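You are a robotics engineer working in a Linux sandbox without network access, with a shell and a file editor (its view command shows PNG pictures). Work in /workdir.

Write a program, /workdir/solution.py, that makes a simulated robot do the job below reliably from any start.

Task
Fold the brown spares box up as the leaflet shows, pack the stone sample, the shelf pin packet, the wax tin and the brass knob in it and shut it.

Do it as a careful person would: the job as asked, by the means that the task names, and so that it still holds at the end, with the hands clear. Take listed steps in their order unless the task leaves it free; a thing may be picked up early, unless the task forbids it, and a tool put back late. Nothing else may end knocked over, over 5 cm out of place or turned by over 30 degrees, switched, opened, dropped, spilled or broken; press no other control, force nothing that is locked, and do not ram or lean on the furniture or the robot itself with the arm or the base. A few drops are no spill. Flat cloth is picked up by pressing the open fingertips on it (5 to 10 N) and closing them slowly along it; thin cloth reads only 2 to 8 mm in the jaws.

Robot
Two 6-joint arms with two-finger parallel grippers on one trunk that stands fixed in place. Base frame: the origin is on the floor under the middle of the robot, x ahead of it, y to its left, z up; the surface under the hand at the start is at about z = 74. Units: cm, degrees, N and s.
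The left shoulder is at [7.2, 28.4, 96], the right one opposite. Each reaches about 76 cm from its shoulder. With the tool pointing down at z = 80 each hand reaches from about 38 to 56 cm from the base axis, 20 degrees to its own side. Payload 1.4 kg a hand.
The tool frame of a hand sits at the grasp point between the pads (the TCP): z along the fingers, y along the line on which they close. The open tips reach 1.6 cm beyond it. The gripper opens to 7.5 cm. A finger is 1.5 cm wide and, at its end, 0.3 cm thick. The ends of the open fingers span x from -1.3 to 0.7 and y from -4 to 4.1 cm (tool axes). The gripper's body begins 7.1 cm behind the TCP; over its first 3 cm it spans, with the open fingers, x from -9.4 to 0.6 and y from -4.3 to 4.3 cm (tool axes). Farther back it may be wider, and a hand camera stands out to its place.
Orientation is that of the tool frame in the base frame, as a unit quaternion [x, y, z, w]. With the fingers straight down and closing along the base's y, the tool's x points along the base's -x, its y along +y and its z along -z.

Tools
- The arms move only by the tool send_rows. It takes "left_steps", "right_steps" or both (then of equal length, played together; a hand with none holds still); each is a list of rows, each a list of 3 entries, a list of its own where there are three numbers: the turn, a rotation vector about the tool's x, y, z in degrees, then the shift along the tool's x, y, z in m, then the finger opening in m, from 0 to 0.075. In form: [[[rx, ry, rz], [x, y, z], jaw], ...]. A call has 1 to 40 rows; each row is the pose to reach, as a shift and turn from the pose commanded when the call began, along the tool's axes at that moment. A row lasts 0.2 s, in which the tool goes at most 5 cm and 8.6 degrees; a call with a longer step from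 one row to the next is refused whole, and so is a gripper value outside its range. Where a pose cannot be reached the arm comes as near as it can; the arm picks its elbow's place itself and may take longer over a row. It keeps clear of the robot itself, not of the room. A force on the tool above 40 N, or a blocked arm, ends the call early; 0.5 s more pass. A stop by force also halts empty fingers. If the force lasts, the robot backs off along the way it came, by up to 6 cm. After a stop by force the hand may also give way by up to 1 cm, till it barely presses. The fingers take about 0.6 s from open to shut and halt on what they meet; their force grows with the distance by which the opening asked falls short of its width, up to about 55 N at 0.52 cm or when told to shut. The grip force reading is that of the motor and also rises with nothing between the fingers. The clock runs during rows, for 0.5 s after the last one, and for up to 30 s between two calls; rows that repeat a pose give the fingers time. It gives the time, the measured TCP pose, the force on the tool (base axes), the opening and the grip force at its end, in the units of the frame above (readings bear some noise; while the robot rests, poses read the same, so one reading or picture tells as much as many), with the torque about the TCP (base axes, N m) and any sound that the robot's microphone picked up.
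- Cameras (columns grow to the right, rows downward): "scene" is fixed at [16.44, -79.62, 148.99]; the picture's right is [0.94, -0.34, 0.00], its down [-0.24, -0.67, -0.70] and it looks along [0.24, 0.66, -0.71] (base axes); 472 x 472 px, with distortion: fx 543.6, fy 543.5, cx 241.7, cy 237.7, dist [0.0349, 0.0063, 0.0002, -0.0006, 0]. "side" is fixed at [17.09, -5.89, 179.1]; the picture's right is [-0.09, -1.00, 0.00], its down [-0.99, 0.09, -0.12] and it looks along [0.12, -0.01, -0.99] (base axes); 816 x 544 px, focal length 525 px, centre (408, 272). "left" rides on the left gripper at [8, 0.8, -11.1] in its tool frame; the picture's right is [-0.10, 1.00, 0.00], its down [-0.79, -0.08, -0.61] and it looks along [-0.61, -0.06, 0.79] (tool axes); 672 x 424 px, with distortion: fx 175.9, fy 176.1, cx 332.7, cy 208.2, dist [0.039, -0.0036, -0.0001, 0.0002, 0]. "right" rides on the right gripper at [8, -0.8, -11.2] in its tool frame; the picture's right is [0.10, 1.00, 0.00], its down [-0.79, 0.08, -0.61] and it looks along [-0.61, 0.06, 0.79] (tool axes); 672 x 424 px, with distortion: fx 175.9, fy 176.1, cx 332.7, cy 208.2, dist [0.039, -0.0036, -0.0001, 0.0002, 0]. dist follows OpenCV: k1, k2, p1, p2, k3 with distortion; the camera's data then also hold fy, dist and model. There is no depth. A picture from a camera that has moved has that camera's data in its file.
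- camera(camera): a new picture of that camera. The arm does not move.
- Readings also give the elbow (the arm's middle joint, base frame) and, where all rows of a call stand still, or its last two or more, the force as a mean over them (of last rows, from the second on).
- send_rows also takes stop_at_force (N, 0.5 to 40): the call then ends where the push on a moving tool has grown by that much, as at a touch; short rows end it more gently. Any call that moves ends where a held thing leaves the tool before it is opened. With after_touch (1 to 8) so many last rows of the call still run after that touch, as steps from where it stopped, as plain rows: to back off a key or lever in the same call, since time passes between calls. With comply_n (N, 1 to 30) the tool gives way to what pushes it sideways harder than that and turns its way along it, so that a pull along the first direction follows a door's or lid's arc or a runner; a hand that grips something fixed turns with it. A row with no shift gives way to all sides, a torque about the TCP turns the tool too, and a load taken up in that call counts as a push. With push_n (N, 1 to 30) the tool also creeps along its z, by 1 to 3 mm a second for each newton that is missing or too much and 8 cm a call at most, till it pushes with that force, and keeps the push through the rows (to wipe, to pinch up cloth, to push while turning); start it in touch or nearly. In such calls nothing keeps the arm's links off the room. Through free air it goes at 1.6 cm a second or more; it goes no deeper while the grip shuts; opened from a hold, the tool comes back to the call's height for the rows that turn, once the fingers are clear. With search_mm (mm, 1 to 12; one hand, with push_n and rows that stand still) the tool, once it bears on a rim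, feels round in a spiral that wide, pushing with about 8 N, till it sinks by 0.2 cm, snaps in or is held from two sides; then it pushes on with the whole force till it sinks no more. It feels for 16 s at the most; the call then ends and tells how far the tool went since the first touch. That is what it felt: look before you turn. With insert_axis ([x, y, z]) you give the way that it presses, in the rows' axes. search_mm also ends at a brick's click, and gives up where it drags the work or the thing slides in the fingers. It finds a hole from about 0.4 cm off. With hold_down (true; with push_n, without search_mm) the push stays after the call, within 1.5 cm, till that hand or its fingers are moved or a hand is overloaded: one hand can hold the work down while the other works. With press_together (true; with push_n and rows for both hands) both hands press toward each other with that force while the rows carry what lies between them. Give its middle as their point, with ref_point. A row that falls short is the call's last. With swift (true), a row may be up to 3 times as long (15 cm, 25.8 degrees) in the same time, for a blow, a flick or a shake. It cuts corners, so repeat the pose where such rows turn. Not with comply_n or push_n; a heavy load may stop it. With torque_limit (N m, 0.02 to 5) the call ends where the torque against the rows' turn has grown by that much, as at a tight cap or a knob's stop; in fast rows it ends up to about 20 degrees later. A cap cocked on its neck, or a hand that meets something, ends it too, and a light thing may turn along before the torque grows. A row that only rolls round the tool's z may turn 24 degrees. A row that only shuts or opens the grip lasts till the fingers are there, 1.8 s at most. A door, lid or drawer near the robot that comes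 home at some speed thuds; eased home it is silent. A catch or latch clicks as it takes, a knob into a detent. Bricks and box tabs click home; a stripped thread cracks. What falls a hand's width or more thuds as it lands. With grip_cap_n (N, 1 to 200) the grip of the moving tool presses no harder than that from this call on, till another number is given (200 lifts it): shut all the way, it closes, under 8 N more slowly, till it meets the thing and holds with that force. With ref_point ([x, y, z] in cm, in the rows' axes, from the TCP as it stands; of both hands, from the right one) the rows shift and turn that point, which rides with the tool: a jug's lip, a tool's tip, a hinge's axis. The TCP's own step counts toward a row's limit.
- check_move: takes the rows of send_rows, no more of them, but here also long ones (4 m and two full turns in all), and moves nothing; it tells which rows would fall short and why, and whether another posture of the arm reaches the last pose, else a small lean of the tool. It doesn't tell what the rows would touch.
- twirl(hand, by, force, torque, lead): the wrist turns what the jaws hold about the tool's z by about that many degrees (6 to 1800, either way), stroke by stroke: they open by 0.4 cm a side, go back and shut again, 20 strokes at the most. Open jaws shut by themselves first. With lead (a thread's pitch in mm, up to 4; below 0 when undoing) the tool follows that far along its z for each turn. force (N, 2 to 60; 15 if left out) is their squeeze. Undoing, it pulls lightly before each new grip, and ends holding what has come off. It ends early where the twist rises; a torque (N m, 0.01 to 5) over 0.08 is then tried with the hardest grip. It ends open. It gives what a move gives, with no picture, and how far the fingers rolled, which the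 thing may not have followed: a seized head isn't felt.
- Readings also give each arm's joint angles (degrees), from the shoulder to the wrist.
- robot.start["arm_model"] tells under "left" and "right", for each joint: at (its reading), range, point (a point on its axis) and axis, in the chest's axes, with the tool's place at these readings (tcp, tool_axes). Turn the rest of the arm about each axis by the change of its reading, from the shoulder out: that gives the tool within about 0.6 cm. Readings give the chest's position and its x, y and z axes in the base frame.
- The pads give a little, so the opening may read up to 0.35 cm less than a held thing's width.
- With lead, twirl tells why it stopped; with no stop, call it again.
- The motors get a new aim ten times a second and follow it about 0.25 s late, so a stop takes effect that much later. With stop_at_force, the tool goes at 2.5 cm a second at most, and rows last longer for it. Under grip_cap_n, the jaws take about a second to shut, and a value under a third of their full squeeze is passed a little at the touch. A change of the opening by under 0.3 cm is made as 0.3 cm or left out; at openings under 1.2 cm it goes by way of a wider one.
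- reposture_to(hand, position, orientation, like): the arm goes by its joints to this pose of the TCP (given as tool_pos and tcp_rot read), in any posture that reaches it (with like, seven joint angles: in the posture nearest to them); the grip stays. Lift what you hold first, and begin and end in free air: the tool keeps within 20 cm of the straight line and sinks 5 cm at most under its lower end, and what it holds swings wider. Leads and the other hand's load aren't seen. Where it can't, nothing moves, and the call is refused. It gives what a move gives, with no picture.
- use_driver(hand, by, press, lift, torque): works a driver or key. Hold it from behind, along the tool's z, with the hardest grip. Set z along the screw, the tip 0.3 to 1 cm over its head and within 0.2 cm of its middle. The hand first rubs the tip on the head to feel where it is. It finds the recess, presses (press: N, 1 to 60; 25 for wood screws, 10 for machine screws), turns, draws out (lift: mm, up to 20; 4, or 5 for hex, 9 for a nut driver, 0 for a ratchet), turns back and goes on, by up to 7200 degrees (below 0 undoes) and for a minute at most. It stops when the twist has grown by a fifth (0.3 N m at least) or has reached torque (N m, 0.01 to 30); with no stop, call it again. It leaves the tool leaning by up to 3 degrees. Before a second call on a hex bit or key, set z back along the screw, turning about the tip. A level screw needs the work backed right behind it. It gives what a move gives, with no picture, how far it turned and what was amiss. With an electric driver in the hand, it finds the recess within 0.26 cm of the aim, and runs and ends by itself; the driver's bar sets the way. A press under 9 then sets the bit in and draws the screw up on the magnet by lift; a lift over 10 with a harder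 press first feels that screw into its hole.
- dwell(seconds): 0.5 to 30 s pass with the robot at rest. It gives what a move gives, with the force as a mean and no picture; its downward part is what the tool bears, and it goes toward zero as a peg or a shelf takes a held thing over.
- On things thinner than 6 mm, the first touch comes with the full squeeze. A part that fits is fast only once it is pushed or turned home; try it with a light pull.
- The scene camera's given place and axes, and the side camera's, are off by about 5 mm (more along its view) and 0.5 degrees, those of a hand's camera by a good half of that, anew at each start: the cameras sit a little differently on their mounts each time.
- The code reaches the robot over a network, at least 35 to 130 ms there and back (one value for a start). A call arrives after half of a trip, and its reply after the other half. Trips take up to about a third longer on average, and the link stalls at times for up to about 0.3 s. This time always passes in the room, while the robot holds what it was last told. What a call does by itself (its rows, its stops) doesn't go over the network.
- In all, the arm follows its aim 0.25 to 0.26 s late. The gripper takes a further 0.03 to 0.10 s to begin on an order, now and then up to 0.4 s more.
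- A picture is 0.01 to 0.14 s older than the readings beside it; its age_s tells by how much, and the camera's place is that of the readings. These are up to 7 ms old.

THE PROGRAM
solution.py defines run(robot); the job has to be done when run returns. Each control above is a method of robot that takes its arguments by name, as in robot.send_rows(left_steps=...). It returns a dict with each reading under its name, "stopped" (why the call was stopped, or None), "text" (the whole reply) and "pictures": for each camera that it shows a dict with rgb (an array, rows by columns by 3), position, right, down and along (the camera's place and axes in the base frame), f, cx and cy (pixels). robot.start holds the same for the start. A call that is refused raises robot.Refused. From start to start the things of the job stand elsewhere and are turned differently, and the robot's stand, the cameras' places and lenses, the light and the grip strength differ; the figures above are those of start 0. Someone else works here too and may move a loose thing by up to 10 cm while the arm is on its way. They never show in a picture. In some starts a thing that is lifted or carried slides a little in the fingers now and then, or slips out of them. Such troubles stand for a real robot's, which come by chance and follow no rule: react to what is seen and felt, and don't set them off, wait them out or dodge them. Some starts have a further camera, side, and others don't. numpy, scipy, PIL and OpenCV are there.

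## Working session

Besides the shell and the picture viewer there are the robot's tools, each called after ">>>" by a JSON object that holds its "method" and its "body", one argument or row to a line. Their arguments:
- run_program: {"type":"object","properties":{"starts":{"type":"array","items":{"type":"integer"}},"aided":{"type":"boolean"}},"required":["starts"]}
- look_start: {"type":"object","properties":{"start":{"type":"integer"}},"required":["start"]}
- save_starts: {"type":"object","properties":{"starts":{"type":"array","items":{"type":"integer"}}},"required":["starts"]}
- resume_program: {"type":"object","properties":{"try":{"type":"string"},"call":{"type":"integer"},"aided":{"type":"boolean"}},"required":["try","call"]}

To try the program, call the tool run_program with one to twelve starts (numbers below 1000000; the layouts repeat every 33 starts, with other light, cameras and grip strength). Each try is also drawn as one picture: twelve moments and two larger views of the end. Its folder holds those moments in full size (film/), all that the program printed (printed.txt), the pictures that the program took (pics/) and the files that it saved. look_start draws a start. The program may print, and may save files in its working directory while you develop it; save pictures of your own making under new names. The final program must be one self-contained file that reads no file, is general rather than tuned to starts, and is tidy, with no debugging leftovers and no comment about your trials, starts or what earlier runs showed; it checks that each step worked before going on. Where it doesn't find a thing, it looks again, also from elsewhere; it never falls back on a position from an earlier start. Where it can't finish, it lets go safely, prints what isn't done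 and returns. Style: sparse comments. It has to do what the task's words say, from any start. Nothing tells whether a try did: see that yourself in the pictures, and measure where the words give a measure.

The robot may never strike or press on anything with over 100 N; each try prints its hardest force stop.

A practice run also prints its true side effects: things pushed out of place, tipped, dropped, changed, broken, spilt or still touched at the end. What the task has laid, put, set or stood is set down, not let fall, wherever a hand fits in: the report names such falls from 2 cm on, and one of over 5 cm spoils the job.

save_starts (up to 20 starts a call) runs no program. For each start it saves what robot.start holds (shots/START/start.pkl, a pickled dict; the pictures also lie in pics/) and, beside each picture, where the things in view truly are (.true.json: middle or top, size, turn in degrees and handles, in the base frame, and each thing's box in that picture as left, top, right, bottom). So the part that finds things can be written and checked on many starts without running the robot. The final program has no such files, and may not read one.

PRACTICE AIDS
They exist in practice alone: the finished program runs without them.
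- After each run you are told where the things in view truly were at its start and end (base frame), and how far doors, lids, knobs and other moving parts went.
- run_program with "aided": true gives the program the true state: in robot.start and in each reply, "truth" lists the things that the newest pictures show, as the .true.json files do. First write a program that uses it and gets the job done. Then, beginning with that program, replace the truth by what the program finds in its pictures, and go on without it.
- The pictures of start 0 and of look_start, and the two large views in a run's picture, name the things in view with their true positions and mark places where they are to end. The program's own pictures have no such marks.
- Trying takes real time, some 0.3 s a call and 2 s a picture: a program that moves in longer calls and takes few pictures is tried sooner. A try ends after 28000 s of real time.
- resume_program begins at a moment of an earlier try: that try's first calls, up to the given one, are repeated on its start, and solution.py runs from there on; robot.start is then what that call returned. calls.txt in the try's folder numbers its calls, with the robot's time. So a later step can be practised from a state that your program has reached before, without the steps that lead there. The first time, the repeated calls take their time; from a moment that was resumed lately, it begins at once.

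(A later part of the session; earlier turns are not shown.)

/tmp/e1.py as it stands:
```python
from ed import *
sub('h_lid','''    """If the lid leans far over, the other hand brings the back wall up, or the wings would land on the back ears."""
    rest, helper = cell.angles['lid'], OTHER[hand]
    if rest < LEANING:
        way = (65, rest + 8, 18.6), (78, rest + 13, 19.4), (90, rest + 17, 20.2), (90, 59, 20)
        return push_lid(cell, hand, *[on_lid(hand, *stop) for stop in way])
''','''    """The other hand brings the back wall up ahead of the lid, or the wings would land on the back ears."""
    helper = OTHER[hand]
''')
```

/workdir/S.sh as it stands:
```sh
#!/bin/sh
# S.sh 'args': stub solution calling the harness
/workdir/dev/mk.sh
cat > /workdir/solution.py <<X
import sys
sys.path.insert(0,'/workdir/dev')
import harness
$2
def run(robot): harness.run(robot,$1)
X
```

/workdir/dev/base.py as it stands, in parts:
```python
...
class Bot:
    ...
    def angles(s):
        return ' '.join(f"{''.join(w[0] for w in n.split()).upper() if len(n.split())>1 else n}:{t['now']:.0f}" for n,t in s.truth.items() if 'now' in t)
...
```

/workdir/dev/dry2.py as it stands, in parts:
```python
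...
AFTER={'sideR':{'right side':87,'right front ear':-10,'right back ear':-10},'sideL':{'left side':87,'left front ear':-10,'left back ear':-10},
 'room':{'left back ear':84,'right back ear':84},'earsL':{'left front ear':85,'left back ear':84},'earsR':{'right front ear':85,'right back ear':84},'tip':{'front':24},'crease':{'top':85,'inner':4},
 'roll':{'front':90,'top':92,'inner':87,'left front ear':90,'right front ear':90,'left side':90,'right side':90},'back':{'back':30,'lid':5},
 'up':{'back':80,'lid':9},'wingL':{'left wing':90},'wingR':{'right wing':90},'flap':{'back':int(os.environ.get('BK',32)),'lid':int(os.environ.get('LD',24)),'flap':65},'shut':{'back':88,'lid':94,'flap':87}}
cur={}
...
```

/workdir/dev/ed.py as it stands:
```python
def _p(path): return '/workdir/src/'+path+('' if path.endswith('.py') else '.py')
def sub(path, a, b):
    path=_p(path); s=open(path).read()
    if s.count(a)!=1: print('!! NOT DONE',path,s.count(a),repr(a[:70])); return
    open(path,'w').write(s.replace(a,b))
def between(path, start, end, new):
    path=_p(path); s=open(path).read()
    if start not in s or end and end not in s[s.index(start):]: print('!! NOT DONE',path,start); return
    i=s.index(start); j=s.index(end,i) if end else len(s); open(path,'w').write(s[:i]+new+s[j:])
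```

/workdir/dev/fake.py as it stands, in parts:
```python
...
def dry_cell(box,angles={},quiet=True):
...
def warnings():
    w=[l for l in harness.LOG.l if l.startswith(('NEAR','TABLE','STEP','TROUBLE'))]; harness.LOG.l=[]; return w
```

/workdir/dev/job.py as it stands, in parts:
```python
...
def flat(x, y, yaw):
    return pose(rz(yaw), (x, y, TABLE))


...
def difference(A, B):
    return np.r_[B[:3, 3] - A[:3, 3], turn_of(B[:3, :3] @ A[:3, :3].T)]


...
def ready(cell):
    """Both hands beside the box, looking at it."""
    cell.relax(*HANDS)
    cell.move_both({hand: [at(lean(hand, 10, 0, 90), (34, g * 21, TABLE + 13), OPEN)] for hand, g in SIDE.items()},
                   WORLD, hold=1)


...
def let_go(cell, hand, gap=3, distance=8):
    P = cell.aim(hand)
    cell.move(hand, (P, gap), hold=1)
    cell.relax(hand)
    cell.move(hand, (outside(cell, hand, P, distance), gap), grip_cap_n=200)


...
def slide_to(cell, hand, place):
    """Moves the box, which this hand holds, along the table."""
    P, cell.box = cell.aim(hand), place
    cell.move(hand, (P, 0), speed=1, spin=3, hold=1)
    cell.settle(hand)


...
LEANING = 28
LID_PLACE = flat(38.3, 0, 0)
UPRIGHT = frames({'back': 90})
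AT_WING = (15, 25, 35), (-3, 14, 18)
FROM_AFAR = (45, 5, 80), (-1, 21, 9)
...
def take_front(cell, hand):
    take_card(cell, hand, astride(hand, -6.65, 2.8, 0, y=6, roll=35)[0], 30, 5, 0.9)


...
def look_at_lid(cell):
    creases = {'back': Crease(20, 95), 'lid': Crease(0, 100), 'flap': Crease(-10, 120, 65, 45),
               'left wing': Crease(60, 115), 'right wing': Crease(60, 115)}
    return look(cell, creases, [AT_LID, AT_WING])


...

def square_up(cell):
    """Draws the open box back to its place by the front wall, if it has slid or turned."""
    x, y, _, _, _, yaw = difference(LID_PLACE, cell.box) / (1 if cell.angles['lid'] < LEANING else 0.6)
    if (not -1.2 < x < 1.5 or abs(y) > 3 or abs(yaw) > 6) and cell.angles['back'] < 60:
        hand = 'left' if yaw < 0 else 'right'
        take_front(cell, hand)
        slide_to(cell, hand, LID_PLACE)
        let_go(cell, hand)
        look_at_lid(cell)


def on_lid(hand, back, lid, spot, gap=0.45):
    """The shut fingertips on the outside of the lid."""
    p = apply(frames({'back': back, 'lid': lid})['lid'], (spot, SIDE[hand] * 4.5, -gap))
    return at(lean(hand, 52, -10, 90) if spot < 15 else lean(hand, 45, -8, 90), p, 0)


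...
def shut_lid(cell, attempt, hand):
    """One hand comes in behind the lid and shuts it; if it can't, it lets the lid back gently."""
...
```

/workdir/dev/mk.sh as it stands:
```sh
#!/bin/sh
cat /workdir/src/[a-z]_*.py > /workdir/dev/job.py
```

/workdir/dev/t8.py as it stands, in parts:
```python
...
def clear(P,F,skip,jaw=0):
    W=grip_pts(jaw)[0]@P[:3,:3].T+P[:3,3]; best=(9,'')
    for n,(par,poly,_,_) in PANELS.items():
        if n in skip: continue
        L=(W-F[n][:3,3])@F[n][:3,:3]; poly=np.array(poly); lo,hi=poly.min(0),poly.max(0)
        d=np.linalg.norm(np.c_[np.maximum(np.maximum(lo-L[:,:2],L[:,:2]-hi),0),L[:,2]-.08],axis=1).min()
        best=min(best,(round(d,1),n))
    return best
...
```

```bash
cd /workdir; cat src/d_cell.py
```

```text
# ---------------------------------------------------------------- moving and looking

WORLD = np.eye(4)
Shot = namedtuple('Shot', 'camera view nominal q reading')
Sighting = namedtuple('Sighting', 'shot placing camera weight')
ARM_SPREAD = [1, 1, 1, 4, 4, 4] + [0.25] * 3 + [0.3] * 3 + [0.4, 0.4, 1, 0.5]


def at(R, p, jaw=None):
    return pose(R, p), jaw


class Cell:
    """The two arms and the cameras, with what is known of the box."""

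    def __init__(self, robot):
        self.robot = robot
        self.arms = {hand: Arm(hand, robot.start) for hand in HANDS}
        self.scene_errors, self.whites = np.zeros(6), {}
        self.sightings, self.placings = [], []
        self.box, self.angles, self.clicks = WORLD, {}, 0
        self.things, self.table, self.limit, self.place = {}, None, None, None
        self.dead_ends = []

    def call(self, control, **arguments):
        try:
            reply = getattr(self.robot, control)(**arguments)
        except self.robot.Refused as refusal:
            for arm in self.arms.values():
                arm.resync()
            raise Unreachable(f'{control} was refused: {refusal}') from None
        for arm in self.arms.values():
            arm.read(reply)
        self.clicks += sum(line.count('click') for line in reply['text'].splitlines() if line.startswith('heard'))
        return reply

    def wait(self, seconds):
        self.call('dwell', seconds=seconds)

    def jump(self, hand, P):
        """Goes through free air to a pose in the base frame, which also sets the commanded pose anew."""
        arm = self.arms[hand]
        q = arm.solve(P, arm.q)
        tool = arm.chain(q)[0]
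        self.call('reposture_to', hand=hand, position=tool[:3, 3].tolist(),
                  orientation=Rotation.from_matrix(tool[:3, :3]).as_quat().tolist())
        arm.sent, arm.q_sent, arm.aim, arm.heading, arm.offset = tool, q, P, np.zeros(6), np.zeros(3)

    def plan(self, ways, speed, spin, jaw_speed):
        """Rows that take the hands, in step, along straight lines through their (pose, jaw) waypoints."""
        rows = [{hand: (self.arms[hand].aim, self.arms[hand].q_sent, self.arms[hand].jaw) for hand in ways}]
        for i in range(max(map(len, ways.values()))):
            legs, n = {}, 1
            for hand, way in ways.items():
                (A, _, jaw), (B, to_jaw) = rows[-1][hand], way[min(i, len(way) - 1)]
                to_jaw = jaw if to_jaw is None else to_jaw
                legs[hand] = A, B, jaw, to_jaw
                n = max(n, *apart(A, B) / (speed, spin), abs(to_jaw - jaw) / jaw_speed)
            for k in sweep(0, 1, 1.001 / n)[1:]:
                row = {}
                for hand, (A, B, jaw, to_jaw) in legs.items():
                    arm, P = self.arms[hand], blend(A, B, k)
                    row[hand] = P, arm.solve(shift(*arm.offset) @ P, rows[-1][hand][1]), jaw + (to_jaw - jaw) * k
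                rows.append(row)
        return rows[1:]

    def move_both(self, ways, frame=None, speed=3, spin=6, jaw_speed=2, hold=0, **options):
        """Moves the hands through waypoints, which are in the box frame unless another is given."""
        frame = self.box if frame is None else frame
        rows = self.plan({hand: [(frame @ P, jaw) for P, jaw in way] for hand, way in ways.items()},
                         speed, spin, jaw_speed)
        rows += rows[-1:] * hold
        while rows:
            steps = {hand + '_steps': self.steps(hand, rows[:40]) for hand in ways}
            reply = self.call('send_rows', **steps, **options)
            stopped = reply['stopped'] or ('out of reach' if 'out of reach' in reply['text'] else None)
            if not stopped:
                rows = rows[40:]
                continue
            for hand in ways:
                self.arms[hand].resync()
                if not reply['stopped']:
                    self.dead_ends.append(self.arms[hand].aim)
            reached = re.search(r'row (\d+)', stopped)
            if 'left the tool' not in stopped or not reached:
                raise (Trouble if reply['stopped'] else Unreachable)(f'a move was stopped: {stopped}')
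            rest = rows[max(int(reached[1]) - 1, 0):] or rows[-1:]
            rows = self.plan({hand: [row[hand][::2] for row in rest] for hand in ways}, speed, spin, OPEN)

    def reaches(self, ways, frame=WORLD):
        try:
            self.plan({hand: [(frame @ P, jaw) for P, jaw in way] for hand, way in ways.items()}, 4, 10, OPEN)
        except Unreachable:
            return False
        return True

    def move(self, hand, *way, **how):
        self.move_both({hand: way}, **how)

    def steps(self, hand, rows):
        arm = self.arms[hand]
        origin = inv(arm.sent)
        poses = [origin @ arm.command(*row[hand]) for row in rows]
        return [[turn_of(D[:3, :3]).tolist(), (D[:3, 3] / 100).tolist(), float(np.clip(row[hand][2], 0, OPEN)) / 100]
                for D, row in zip(poses, rows)]

    def settle(self, hand, gain=1.0, limit=2.0):
        """Moves on by what the hand is short of its aim."""
        arm = self.arms[hand]
        arm.trim(gain, limit)
        self.move(hand, (arm.aim, None), frame=WORLD, hold=1)

    def relax(self, *hands):
        for arm in map(self.arms.get, hands):
            arm.aim, arm.offset = shift(*arm.offset) @ arm.aim, np.zeros(3)

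    def aim(self, hand):
        return inv(self.box) @ self.arms[hand].aim

    def tip(self, hand):
        return (inv(self.box) @ self.arms[hand].now())[:3, 3]

    def camera_of(self, shot, errors=None):
        if shot.camera == 'scene':
            return nudged(shot.nominal, self.scene_errors if errors is None else errors)
        arm = self.arms[shot.camera]
        return arm.true_camera(shot.q, shot.reading, shot.nominal, arm.errors if errors is None else errors)

    def shoot(self, camera):
        picture = self.robot.camera(camera=camera)['pictures'][camera]
        hidden = [BEAM]
        for hand, arm in self.arms.items():
            gripper, links = arm.silhouette()
            hidden += gripper if hand == camera else gripper + links
        arm = self.arms.get(camera)
        shot = Shot(camera, None, camera_pose(picture), arm and arm.q, arm and arm.reading)
        view = View(picture, self.camera_of(shot), hidden, self.whites.get(camera))
        self.whites[camera] = view.white
        return shot._replace(view=view)

    def views(self, cameras=('scene', *HANDS)):
        return [self.shoot(camera).view for camera in cameras]

    def calibrate(self, shots):
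        """Takes shots of the flat blank where it now lies, and fits the errors of arms and cameras to all so far."""
        earlier = self.sightings
        self.placings.append([*self.box[:2, 3], yaw_of(self.box)])
        for rough in (True, False):
            self.sightings = list(earlier)
            for shot in shots:
                shot.view.camera = self.camera_of(shot)
                good, due = align(shot.view, self.box, rough)
                if good > max(25, 0.55 * due):
                    spread = 2 * shot.view.spread + np.diag(np.repeat([0.08, 0.2], 3) ** 2)
                    self.sightings.append(Sighting(shot._replace(view=None), len(self.placings) - 1,
                                                   inv(self.box) @ shot.view.camera, inv(np.linalg.cholesky(spread))))
            self.fit_errors()
        for shot in shots:
            shot.view.camera = self.camera_of(shot)
        seen = [s.shot.camera for s in self.sightings[len(earlier):]]
        if min(seen.count(hand) for hand in HANDS) < 2:
            raise Trouble('the flat box is not seen well enough')

    def fit_errors(self):
        def split(x):
            return dict(zip((*HANDS, 'scene'), np.split(x[:38], (16, 32)))), x[38:].reshape(-1, 3)

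        def misses(x):
            errors, placings = split(x)
            seen = [s.weight @ difference(flat(*placings[s.placing]) @ s.camera,
                                          self.camera_of(s.shot, errors[s.shot.camera])) for s in self.sightings]
            seen = [miss / (1 + miss @ miss / 30) ** 0.25 for miss in seen]
            return np.concatenate([*seen, x[:38] / (ARM_SPREAD * 2 + [0.6] * 6), (x[38:] - start[38:]) / 10])

        start = np.concatenate([arm.errors for arm in self.arms.values()] + [self.scene_errors, *self.placings])
        errors, placings = split(least_squares(misses, start, ftol=1e-3, max_nfev=15).x)
        for hand, arm in self.arms.items():
            arm.errors = errors[hand]
            arm.aim = arm.true_tool(arm.q_sent, arm.chain(arm.q_sent)[0], arm.errors) @ TIP
        self.scene_errors, self.placings = errors['scene'], list(placings)
        self.box = flat(*placings[-1])


def ready(cell):
    """Both hands beside the box, looking at it."""
    cell.relax(*HANDS)
    cell.move_both({hand: [at(lean(hand, 10, 0, 90), (34, g * 21, TABLE + 13), OPEN)] for hand, g in SIDE.items()},
                   WORLD, hold=1)


def room_at(cell, P, jaw=OPEN):
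    return card_distance(placed(cell.box, cell.angles), apply(P, gripper_skin(round(jaw)))).min()


def way_round(cell, hand, P, jaw):
    """Waypoints in the base frame that take the gripper to P, clear of the card."""
    arm, found = cell.arms[hand], []
    wide = max(jaw, arm.jaw)
    enough = min(2, room_at(cell, arm.aim, wide) - 0.2, room_at(cell, P, wide) - 0.2)
    for aside, up in (0, 0), (0, 5), (6, 3), (8, 9), (13, 0), (14, 8):
        D = shift(0, SIDE[hand] * aside, up)
        for way in [P], [D @ arm.aim, P], [D @ P, P], [D @ arm.aim, D @ P, P]:
            if len(way) > 1 if aside or up else len(way) == 1:
                try:
                    rows = cell.plan({hand: [(Q, jaw) for Q in way]}, 3, 10, OPEN)
                except Unreachable:
                    continue
                found.append((min(room_at(cell, row[hand][0], wide) for row in rows), [(Q, jaw) for Q in way]))
                if found[-1][0] > enough:
                    return found[-1][1]
    return max(found, key=lambda f: f[0])[1] if found else [(P, jaw)]


def travel(cell, goals, frame=None, **how):
    """Takes each hand round the box to its (pose, jaw)."""
    frame = cell.box if frame is None else frame
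    cell.move_both({hand: way_round(cell, hand, frame @ P, jaw) for hand, (P, jaw) in goals.items()}, WORLD, **how)


def tour(cell, stops, frame=None, hands=HANDS):
    """Shots from mirrored stops (lean angles, place)."""
    shots = []
    for angles, (x, y, z) in stops:
        goals = {hand: at(lean(hand, *angles), (x, SIDE[hand] * y, z), OPEN) for hand in hands}
        with suppress(Unreachable):
            travel(cell, goals, frame, hold=1)
        shots += [cell.shoot(hand) for hand in hands]
    return shots


def locate(cell, views, spans, *guesses):
    """Fits the box to the views, from the angles so far or from guesses; looks wider if it has been moved."""
    cameras = [view.camera for view in views]

    def fit(box, angles):
        for view, camera in zip(views, cameras):
            view.camera = camera
        box, angles, support = fit_box(views, box, angles, spans)
        good, due = sum(support.values())
        return 2 * good - due, good / (due + 20), box, angles, support

    fits = []
    for angles in *guesses, cell.angles:
        if not fits or fits[-1][1] < 0.88:
            fits.append(fit(cell.box, angles))
    if max(f[1] for f in fits) < 0.65:
        around = [cell.box @ pose(rz(yaw), (x, y, 0)) for x in range(-12, 13, 3) for y in range(-12, 13, 3)
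                  for yaw in range(-36, 37, 12)]
        for angles in *guesses, cell.angles:
            fits.append(fit(max(around, key=lambda P: area_score(views, placed(P, angles))), angles))
    _, share, box, angles, support = max(fits, key=lambda f: f[0])
    if share < 0.45:
        raise Trouble('the box is not seen well enough')
    cell.box, cell.angles = flat(*box[:2, 3], yaw_of(box)), angles
    return support
```

```bash
cd /workdir/dev; cat >> /tmp/e1.py <<'X'
sub('h_lid','LEANING = 28\n','')
sub('h_lid','''    x, y, _, _, _, yaw = difference(LID_PLACE, cell.box) / (1 if cell.angles['lid'] < LEANING else 0.6)
    if (not -1.2 < x < 1.5 or abs(y) > 3 or abs(yaw) > 6) and cell.angles['back'] < 60:
''','''    x, y, _, _, _, yaw = difference(LID_PLACE, cell.box)
    if (not -0.7 < x < 1 or abs(y) > 1.8 or abs(yaw) > 3.6) and cell.angles['back'] < 60:
''')
X
PYTHONPATH=. python3 /tmp/e1.py; ./mk.sh; cat fake.py | head -70; cat > t30.py <<'X'
# reach of the two-hand shut over the tolerated box places
from dry2 import *
import itertools
job.square_up=lambda c:None
for dx,y,yaw in list(itertools.product((-1.2,-.7,1,1.5,2),(-1.8,1.8),(-3.6,3.6))):
    c=dry_cell(flat(38.3+dx,y,yaw)); job.ready(c)
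    for k in AFTER:
        if k!='shut': c.angles.update(AFTER[k])
    c.angles.update(back=37,lid=18); cur.clear(); c.things={}
    try:
        job.look_at_lid(c); job.shut_lid(c,0,'left'); print(dx,y,yaw,'ok',*sorted(set(warnings())))
    except Trouble as e:
        print(dx,y,yaw,'!!',e,[f'{f.name}:{f.lineno}' for f in traceback.extract_tb(e.__traceback__) if f.filename.endswith('job.py') and f.name not in('move','move_both','plan','solve')]); warnings()
X
timeout 550 python3 t30.py 2>&1 | cut -c1-220
```

```text
# ideal robot for dry runs: checks reach, steps and the hands' gap
import harness,sys
from harness import *
from truths import start
class Fake:
    Refused=RuntimeError
    def __init__(s): s.start=start(23); s.n=0; s.t=0; s.truth={}
def dry_cell(box,angles={},quiet=True):
    c=job.Cell(Fake()); c.box=box; c.angles=dict(angles); c.limit=62
    def sync():
        for a in c.arms.values(): a.q=a.q_sent; a.reading=a.chain(a.q)[0]; a.width=a.jaw
    def send_rows(**k):
        for h in HANDS:
            rows=k.get(h+'_steps')
            if not rows: continue
            P=[np.eye(4)]+[pose(turn(r[0]),np.array(r[1])*100) for r in rows]
            m=np.max([apart(a,b) for a,b in zip(P,P[1:])],0)
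            if m[0]>5 or m[1]>8.6: log('   STEP',where(),m)
            n=len(rows)
        c.robot.t+=.2*n+.6; c.robot.n+=1
        return dict(stopped=None,text='')
    c.robot.send_rows=send_rows; c.robot.reposture_to=lambda **k:dict(text='')
    def dwell(seconds): c.robot.t+=seconds; return dict(text='')
    c.robot.dwell=dwell
    c.call=lambda n,**k:(getattr(c.robot,n)(**k),sync())[0]; c.shoot=lambda cam:job.Shot(cam,None,None,None,None); c.calibrate=lambda s:None
    for h in HANDS: c.jump(h,pose(DOWN,(30,SIDE[h]*20,97)))
    sync(); return c
class Out:
    def __init__(s): s.l=[]; s.b=''
    def write(s,t):
        s.b+=t
        if t.endswith('\n'): s.l.append(s.b.strip()); s.b=''
    def flush(s): pass
harness.LOG=Out(); harness.patch()
def warnings():
    w=[l for l in harness.LOG.l if l.startswith(('NEAR','TABLE','STEP','TROUBLE'))]; harness.LOG.l=[]; return w
-1.2 -1.8 -3.6 ok
-1.2 -1.8 3.6 ok
-1.2 1.8 -3.6 ok
-1.2 1.8 3.6 ok
-0.7 -1.8 -3.6 ok
-0.7 -1.8 3.6 ok
-0.7 1.8 -3.6 ok
-0.7 1.8 3.6 ok
1 -1.8 -3.6 ok
1 -1.8 3.6 ok
1 1.8 -3.6 ok
1 1.8 3.6 ok
1.5 -1.8 -3.6 ok
1.5 -1.8 3.6 !! the right hand cannot reach [ 52.  -15.6  81.8] ['shut_lid:1993', 'bring_lid_down:1963', 'half_shut:1951', 'travel:928']
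1.5 1.8 -3.6 ok
1.5 1.8 3.6 ok
2 -1.8 -3.6 ok
2 -1.8 3.6 !! the right hand cannot reach [ 52.5 -15.6  81.8] ['shut_lid:1993', 'bring_lid_down:1963', 'half_shut:1951', 'travel:928']
2 1.8 -3.6 ok
2 1.8 3.6 ok
```

```bash
cd /workdir/dev; cat > t31.py <<'X'
from dry2 import *
import itertools
sq=job.square_up
job.square_up=lambda c:None
def tb(e): return [f'{f.name}:{f.lineno}' for f in traceback.extract_tb(e.__traceback__) if f.filename.endswith('job.py') and f.name not in('move','move_both','plan','solve')]
for dx,(y,yaw) in list(itertools.product((-1.5,-2.5,-3.5,-4.5),((0,0),(1.8,3.6),(-1.8,-3.6),(1.8,-3.6),(-1.8,3.6)))):
    out=[]
    for what in 'shut','left','right':
        c=dry_cell(flat(38.3+dx,y,yaw)); job.ready(c)
        for k in AFTER:
            if k!='shut': c.angles.update(AFTER[k])
        c.angles.update(back=37,lid=18); cur.clear(); c.things={}
        try:
            job.look_at_lid(c)
            if what=='shut': job.shut_lid(c,0,'left')
            else: job.take_front(c,what); job.let_go(c,what)
            out.append(what+' ok '+' '.join(sorted(set(warnings()))))
        except Trouble as e:
            out.append(f'{what} !! {e} {tb(e)[-2:]}'); warnings()
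    print(dx,y,yaw,' | '.join(out))
X
timeout 570 python3 t31.py 2>&1 | cut -c1-260; cat ../src/b_arm.py | sed -n 1,139p
```

```text
-1.5 0 0 shut ok  | left ok  | right ok 
-1.5 1.8 3.6 shut ok  | left ok  | right ok 
-1.5 -1.8 -3.6 shut ok  | left ok  | right ok 
-1.5 1.8 -3.6 shut ok  | left ok  | right ok 
-1.5 -1.8 3.6 shut ok  | left ok  | right ok 
-2.5 0 0 shut ok  | left ok  | right ok 
-2.5 1.8 3.6 shut ok  | left ok  | right ok 
-2.5 -1.8 -3.6 shut !! the flap does not go in ['shut_lid:1993', 'bring_lid_down:1980'] | left ok  | right ok 
-2.5 1.8 -3.6 shut !! the flap does not go in ['shut_lid:1993', 'bring_lid_down:1980'] | left ok  | right ok 
-2.5 -1.8 3.6 shut ok  | left ok  | right ok 
-3.5 0 0 shut !! the flap does not go in ['shut_lid:1993', 'bring_lid_down:1980'] | left ok  | right ok 
-3.5 1.8 3.6 shut !! the flap does not go in ['shut_lid:1993', 'bring_lid_down:1980'] | left ok  | right ok 
-3.5 -1.8 -3.6 shut !! the flap does not go in ['shut_lid:1993', 'bring_lid_down:1980'] | left ok  | right ok 
-3.5 1.8 -3.6 shut !! the flap does not go in ['shut_lid:1993', 'bring_lid_down:1980'] | left ok  | right ok 
-3.5 -1.8 3.6 shut !! the flap does not go in ['shut_lid:1993', 'bring_lid_down:1980'] | left ok  | right ok 
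-4.5 0 0 shut !! the flap does not go in ['shut_lid:1993', 'bring_lid_down:1980'] | left ok  | right ok 
-4.5 1.8 3.6 shut !! the flap does not go in ['shut_lid:1993', 'bring_lid_down:1980'] | left ok  | right ok 
-4.5 -1.8 -3.6 shut !! the flap does not go in ['shut_lid:1993', 'bring_lid_down:1980'] | left ok  | right ok 
-4.5 1.8 -3.6 shut !! the flap does not go in ['shut_lid:1993', 'bring_lid_down:1980'] | left ok  | right ok 
-4.5 -1.8 3.6 shut !! the flap does not go in ['shut_lid:1993', 'bring_lid_down:1980'] | left ok  | right ok 


# ---------------------------------------------------------------- the arms

JOINTS = [0, 1, 3, 4, 5, 6]
TIP = shift(z=1.6)
OPEN = 7.5
DOWN = ry(180)
FRICTION_LAG = np.array([0.07, 0.2, 0.23, 0.7, 0.55, 0.65])
# Balls (x, y, z, radius) round the gripper, in the frame of the fingertips.
BALLS = np.array([[8.9, 0, -13.8, 2.3], [0, 0, -1, 2.5]]
                 + [[x, y, -6.6, 4.3] for x in (-8.4, -2) for y in (-3.5, 0, 3.5)]
                 + [[-4.4, 0, z, 3.4] for z in range(-12, -22, -3)] + [[x, 0, -14, 1.4] for x in (0, 3, 6)])
BEAM = [(x, y, z) for x in (-15, 16.2) for y in (-46, 46) for z in (78.8, 86.3)]


def lean(hand, roll=0, pitch=0, yaw=0):
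    """Fingers down; the wrist leans to its own side (roll) or to the robot (pitch), the body swings in (yaw)."""
    g = SIDE[hand]
    return rx(-g * roll) @ ry(-pitch) @ rz(-g * yaw) @ DOWN


@lru_cache(None)
def gripper_parts(jaw):
    """Corners of the gripper's convex parts, in the frame of the fingertips."""
    parts = []
    for g in (1, -1):
        for span in (((0, -0.6), (4.5, -4.5)), ((4.5, -4.5), (6.2, -9.4), (8, -9.4))):
            parts.append([(x, g * (jaw / 2 + t), -d) for d, wide in span for x in (0.7, wide)
                          for t in (0, 0.3 + 0.26 * d)])
    parts.append([(x, y, z) for x in (-9.4, 0.7) for y in (-4.3, 4.3) for z in (-8, -10.5)])
    parts.append([(-4.4 + 2.9 * cos(a), 2.9 * sin(a), z) for a in range(0, 360, 45) for z in (-10.5, -21)])
    parts.append([(x, y, z) for x, z in ((7, -14), (10, -14), (8.6, -12.4), (8.6, -15.4)) for y in (-2, 2)])
    return [np.array(p, float) for p in parts]


@lru_cache(None)
def gripper_skin(jaw):
    """Points all over the gripper, in the frame of the fingertips."""
    return np.unique(np.concatenate([(k * part[:, None] + (1 - k) * part).reshape(-1, 3)
                                     for part in gripper_parts(jaw) for k in (0.25, 0.5)]).round(1), axis=0)


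class Arm:
    """Kinematics, calibration and row planning of one arm. Poses are those of the fingertips."""

    def __init__(self, hand, start):
        model, chest = start['arm_model'][hand], np.array(start['chest position'])
        self.hand = hand
        self.zero = np.array(model['at'])[JOINTS]
        self.limits = np.array(model['range'], float)[JOINTS]
        self.points = np.array(model['point'])[JOINTS] + chest
        axes = np.array(model['axis'])[JOINTS]
        self.axes = axes / norm(axes, axis=1)[:, None]
        self.tool = pose(squared_up(np.transpose(model['tool_axes'])), model['tcp'] + chest)
        # joint offsets (6), camera shift and turn (6), shoulder shift and yaw (4)
        self.errors = np.zeros(16)
        self.jaw, self.offset = min(start[hand + '_gripper_width'], OPEN), np.zeros(3)
        self.read(start)
        self.resync()

    def read(self, reply):
        h = self.hand
        self.q = np.array(reply[h + '_joint angles'])[JOINTS]
        self.reading = pose(Rotation.from_quat(reply[h + '_tcp_rot']).as_matrix(), reply[h + '_tool_pos'])
        self.force = np.array(reply[h + '_force'])
        self.width = reply[h + '_gripper_width']

    def resync(self):
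        self.sent, self.q_sent, self.aim, self.heading = self.reading, self.q, self.now(), np.zeros(6)

    def chain(self, q):
        A, axes, points = np.eye(4), [], []
        for axis, point, angle in zip(self.axes, self.points, q - self.zero):
            axes.append(A[:3, :3] @ axis)
            points.append(apply(A, point))
            A = A @ about(turn(axis * angle), point)
        return A @ self.tool, np.array(axes), np.array(points)

    def shoulder(self, errors):
        return shift(*errors[12:15]) @ about(rz(errors[15]), self.points[0])

    def true_tool(self, q, reading, errors):
        return self.shoulder(errors) @ self.chain(q + errors[:6])[0] @ inv(self.chain(q)[0]) @ reading

    def true_camera(self, q, reading, camera, errors):
        mount = pose(turn(errors[9:12]), errors[6:9])
        return self.true_tool(q, reading, errors) @ inv(reading) @ camera @ mount

    def now(self):
        return self.true_tool(self.q, self.reading, self.errors) @ TIP

    def solve(self, P, q):
        """Joint readings that bring the fingertips to P, searched from q."""
        goal, bias = inv(self.shoulder(self.errors)) @ P @ inv(TIP), self.errors[:6]
        for _ in range(30):
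            C, axes, points = self.chain(q + bias)
            miss = np.r_[goal[:3, 3] - C[:3, 3], 15 * np.radians(turn_of(goal[:3, :3] @ C[:3, :3].T))]
            if norm(miss) < 0.01:
                break
            J = np.vstack([np.cross(axes, C[:3, 3] - points).T, 15 * axes.T])
            step = np.linalg.solve(J.T @ J + np.eye(6), J.T @ miss)
            step *= min(1, 0.4 / abs(step).max())
            q = np.clip(q + np.degrees(step), self.limits[:, 0] + 1, self.limits[:, 1] - 1)
        if norm(miss) > 0.05:
            raise Unreachable(f'the {self.hand} hand cannot reach {P[:3, 3].round(1)}')
        if self.room(q) < 0.6:
            raise Unreachable(f'the {self.hand} hand would meet the robot at {P[:3, 3].round(1)}')
        return q

    def room(self, q):
        """Clearance of hand and wrist from the beam that carries the arms, and from this arm's foot."""
        C, _, points = self.chain(q)
        centres = np.r_[apply(C @ TIP, BALLS[:, :3]), points[3:5]]
        d = np.c_[centres[:, 0] - 15.4, np.maximum(79.6 - centres[:, 2], centres[:, 2] - 85.5)]
        beam = norm(np.maximum(d, 0), axis=1) + np.minimum(d.max(1), 0)
        foot = norm(np.maximum(centres - points[1], (-np.inf, -np.inf, 0)), axis=1) - 4.5
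        return (np.minimum(beam, foot) - np.r_[BALLS[:, 3], 5.6, 5.1]).min()

    def command(self, aim, q, jaw):
        """The TCP pose to send for a row, leading each joint by its friction."""
        self.heading = np.clip(self.heading + (q - self.q_sent) / 0.15, -1, 1)
        self.aim, self.q_sent, self.jaw = aim, q, jaw
        self.sent = self.chain(q + FRICTION_LAG * self.heading)[0]
        return self.sent

    def miss(self):
        return self.aim[:3, 3] - self.now()[:3, 3]

    def trim(self, gain=1.0, limit=2.0):
        offset = self.offset + gain * self.miss()
        self.offset = offset * min(1, limit / max(norm(offset), 1e-6))

    def silhouette(self):
        """Convex point sets that cover gripper and arm."""
        P, points = self.now(), self.chain(self.q)[2]
        cube = np.array([(x, y, z) for x in (-1, 1) for y in (-1, 1) for z in (-1, 1)])
        links = [np.r_[a + 4 * cube, b + 4 * cube] for a, b in zip(points[:4], points[1:5])]
        return [apply(P, part) for part in gripper_parts(round(self.width, 1))], links
```

```bash
cd /workdir/dev; cat > /tmp/e2.py <<'X'
from ed import *
between('h_lid','def square_up(cell):','def on_lid(','''def square_up(cell, always):
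    """Draws the open box by its front wall to where both hands reach all round it."""
    x, y, _, _, _, yaw = difference(SHUT_PLACE, cell.box)
    if (always or abs(x) > 1.4 or abs(y) > 1.8 or abs(yaw) > 3.6) and cell.angles['back'] < 60:
        hand = 'left' if yaw < 0 else 'right'
        take_front(cell, hand)
        slide_to(cell, hand, SHUT_PLACE)
        let_go(cell, hand)
        look_at_lid(cell)


''')
sub('h_lid','LID_PLACE = flat(38.3, 0, 0)\n','LID_PLACE = flat(38.3, 0, 0)\nSHUT_PLACE = flat(37.9, 0, 0)\n')
sub('h_lid','    square_up(cell)\n','    square_up(cell, attempt > 0)\n')
X
PYTHONPATH=. python3 /tmp/e2.py; cd ..; ./S.sh "resume=(77,'brass')"; diff dev/job.py dev/job_076.py; cat solution.py
```

```text
1649a1650
> LEANING = 28
1651d1651
< SHUT_PLACE = flat(37.9, 0, 0)
1896,1899c1896,1899
< def square_up(cell, always):
<     """Draws the open box by its front wall to where both hands reach all round it."""
<     x, y, _, _, _, yaw = difference(SHUT_PLACE, cell.box)
<     if (always or abs(x) > 1.4 or abs(y) > 1.8 or abs(yaw) > 3.6) and cell.angles['back'] < 60:
---
> def square_up(cell):
>     """Draws the open box back to its place by the front wall, if it has slid or turned."""
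>     x, y, _, _, _, yaw = difference(LID_PLACE, cell.box) / (1 if cell.angles['lid'] < LEANING else 0.6)
>     if (not -1.2 < x < 1.5 or abs(y) > 3 or abs(yaw) > 6) and cell.angles['back'] < 60:
1902c1902
<         slide_to(cell, hand, SHUT_PLACE)
---
>         slide_to(cell, hand, LID_PLACE)
1945,1946c1945,1949
<     """The other hand brings the back wall up ahead of the lid, or the wings would land on the back ears."""
<     helper = OTHER[hand]
---
>     """If the lid leans far over, the other hand brings the back wall up, or the wings would land on the back ears."""
>     rest, helper = cell.angles['lid'], OTHER[hand]
>     if rest < LEANING:
>         way = (65, rest + 8, 18.6), (78, rest + 13, 19.4), (90, rest + 17, 20.2), (90, 59, 20)
>         return push_lid(cell, hand, *[on_lid(hand, *stop) for stop in way])
1990c1993
<     square_up(cell, attempt > 0)
---
>     square_up(cell)
import sys
sys.path.insert(0,'/workdir/dev')
import harness

def run(robot): harness.run(robot,resume=(77,'brass'))
```

>>> {"method": "resume_program", "body": {
  "try": "077_start69",
  "call": 412,
  "aided": true
}}

```text
start 69: the program ran to its end; ended at 892 s after 43 calls; force stops 0; side effects: none; picture: runs/078_start69/film.png
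truly, at the start (base frame, cm): brown spares box middle [38.6, 6.3, 74.1], turned -104.0 degrees; stone sample middle [30.1, 42.1, 74.9], turned -121.0 degrees; brown spares box inside top [38.8, 6.3, 74.2], turned -104.0 degrees; shelf pin packet middle [40.6, 33.7, 74.9], turned -18.0 degrees; wax tin middle [29.2, -24.7, 74.9], turned 9.0 degrees; brass knob middle [40.8, -20.0, 75.0], turned -154.0 degrees; brown spares box right side middle [35.5, -6.0, 74.1], turned to 0.0 degrees (shut 90.0, open 0.0); brown spares box right front ear middle [26.2, -3.7, 74.1], turned to -0.0 degrees (shut 90.0, open 0.0); brown spares box right back ear middle [44.8, -8.3, 74.1], turned to 0.0 degrees (shut 90.0, open 0.0); brown spares box left front ear middle [32.4, 20.9, 74.1], turned to -0.0 degrees (shut 90.0, open 0.0); brown spares box front wall middle [29.4, 8.6, 74.1], turned to -0.0 degrees (shut 90.0, open 0.0); brown spares box wall top middle [26.6, 9.3, 74.1], turned to -0.0 degrees (shut 90.0, open 0.0); brown spares box back wall middle [47.9, 4.0, 74.1], turned to -0.0 degrees (shut 90.0, open 0.0); brown spares box left side middle [41.7, 18.6, 74.1], turned to 0.0 degrees (shut 90.0, open 0.0); brown spares box inner wall middle [23.9, 10.0, 74.1], turned to -0.0 degrees (shut 90.0, open 0.0); brown spares box right lid wing middle [54.3, -9.8, 74.1], turned to 0.0 degrees (shut 90.0, open 0.0)
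truly, at the end (base frame, cm): brown spares box middle [40.1, -0.7, 74.1], turned -91.0 degrees; stone sample middle [42.4, 3.8, 75.1], turned 178.0 degrees; brown spares box inside top [40.2, -0.7, 74.2], turned -91.0 degrees; shelf pin packet middle [37.0, 4.7, 75.1], turned -92.0 degrees; wax tin middle [42.3, -5.6, 75.1], turned 85.0 degrees; brass knob middle [37.2, -5.9, 75.2], turned -171.0 degrees; brown spares box left lid wing middle [40.4, 8.9, 77.0], turned to 95.8 degrees (shut 90.0, open 0.0); brown spares box left side middle [40.3, 9.5, 76.7], turned to 89.4 degrees (shut 90.0, open 0.0); brown spares box right lid wing middle [40.0, -10.2, 77.0], turned to 96.7 degrees (shut 90.0, open 0.0); brown spares box right side middle [39.9, -10.8, 76.7], turned to 89.4 degrees (shut 90.0, open 0.0); brown spares box left front ear middle [33.5, 6.7, 76.7], turned to 89.6 degrees (shut 90.0, open 0.0); brown spares box right front ear middle [33.2, -7.7, 76.7], turned to 89.6 degrees (shut 90.0, open 0.0); brown spares box wall top middle [33.4, -0.5, 79.3], turned to 89.6 degrees (shut 90.0, open 0.0); brown spares box lid middle [40.5, -0.7, 79.0], turned to 92.7 degrees (shut 90.0, open 0.0); brown spares box right back ear middle [46.7, -8.1, 76.7], turned to 89.6 degrees (shut 90.0, open 0.0); brown spares box left back ear middle [47.0, 6.5, 76.7], turned to 89.6 degrees (shut 90.0, open 0.0)
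truly, parts that move: brown spares box right side turns from 90 (shut) to 0 (open) degrees: 0 at the start, 0 to 147.3 on the way, 89.4 at the end; brown spares box right front ear turns from 90 (shut) to 0 (open) degrees: -0 at the start, -22.8 to 145.8 on the way, 89.6 at the end; brown spares box right back ear turns from 90 (shut) to 0 (open) degrees: 0 at the start, -22.7 to 140.1 on the way, 89.6 at the end; brown spares box left front ear turns from 90 (shut) to 0 (open) degrees: -0 at the start, -29.2 to 145.4 on the way, 89.6 at the end; brown spares box front wall turns from 90 (shut) to 0 (open) degrees: -0 at the start, -0 to 90.5 on the way, 89.5 at the end; brown spares box wall top turns from 90 (shut) to 0 (open) degrees: -0 at the start, -0 to 134.2 on the way, 89.6 at the end; brown spares box back wall turns from 90 (shut) to 0 (open) degrees: -0 at the start, -2 to 90.5 on the way, 90.1 at the end; brown spares box left side turns from 90 (shut) to 0 (open) degrees: 0 at the start, 0 to 150.5 on the way, 89.4 at the end
```

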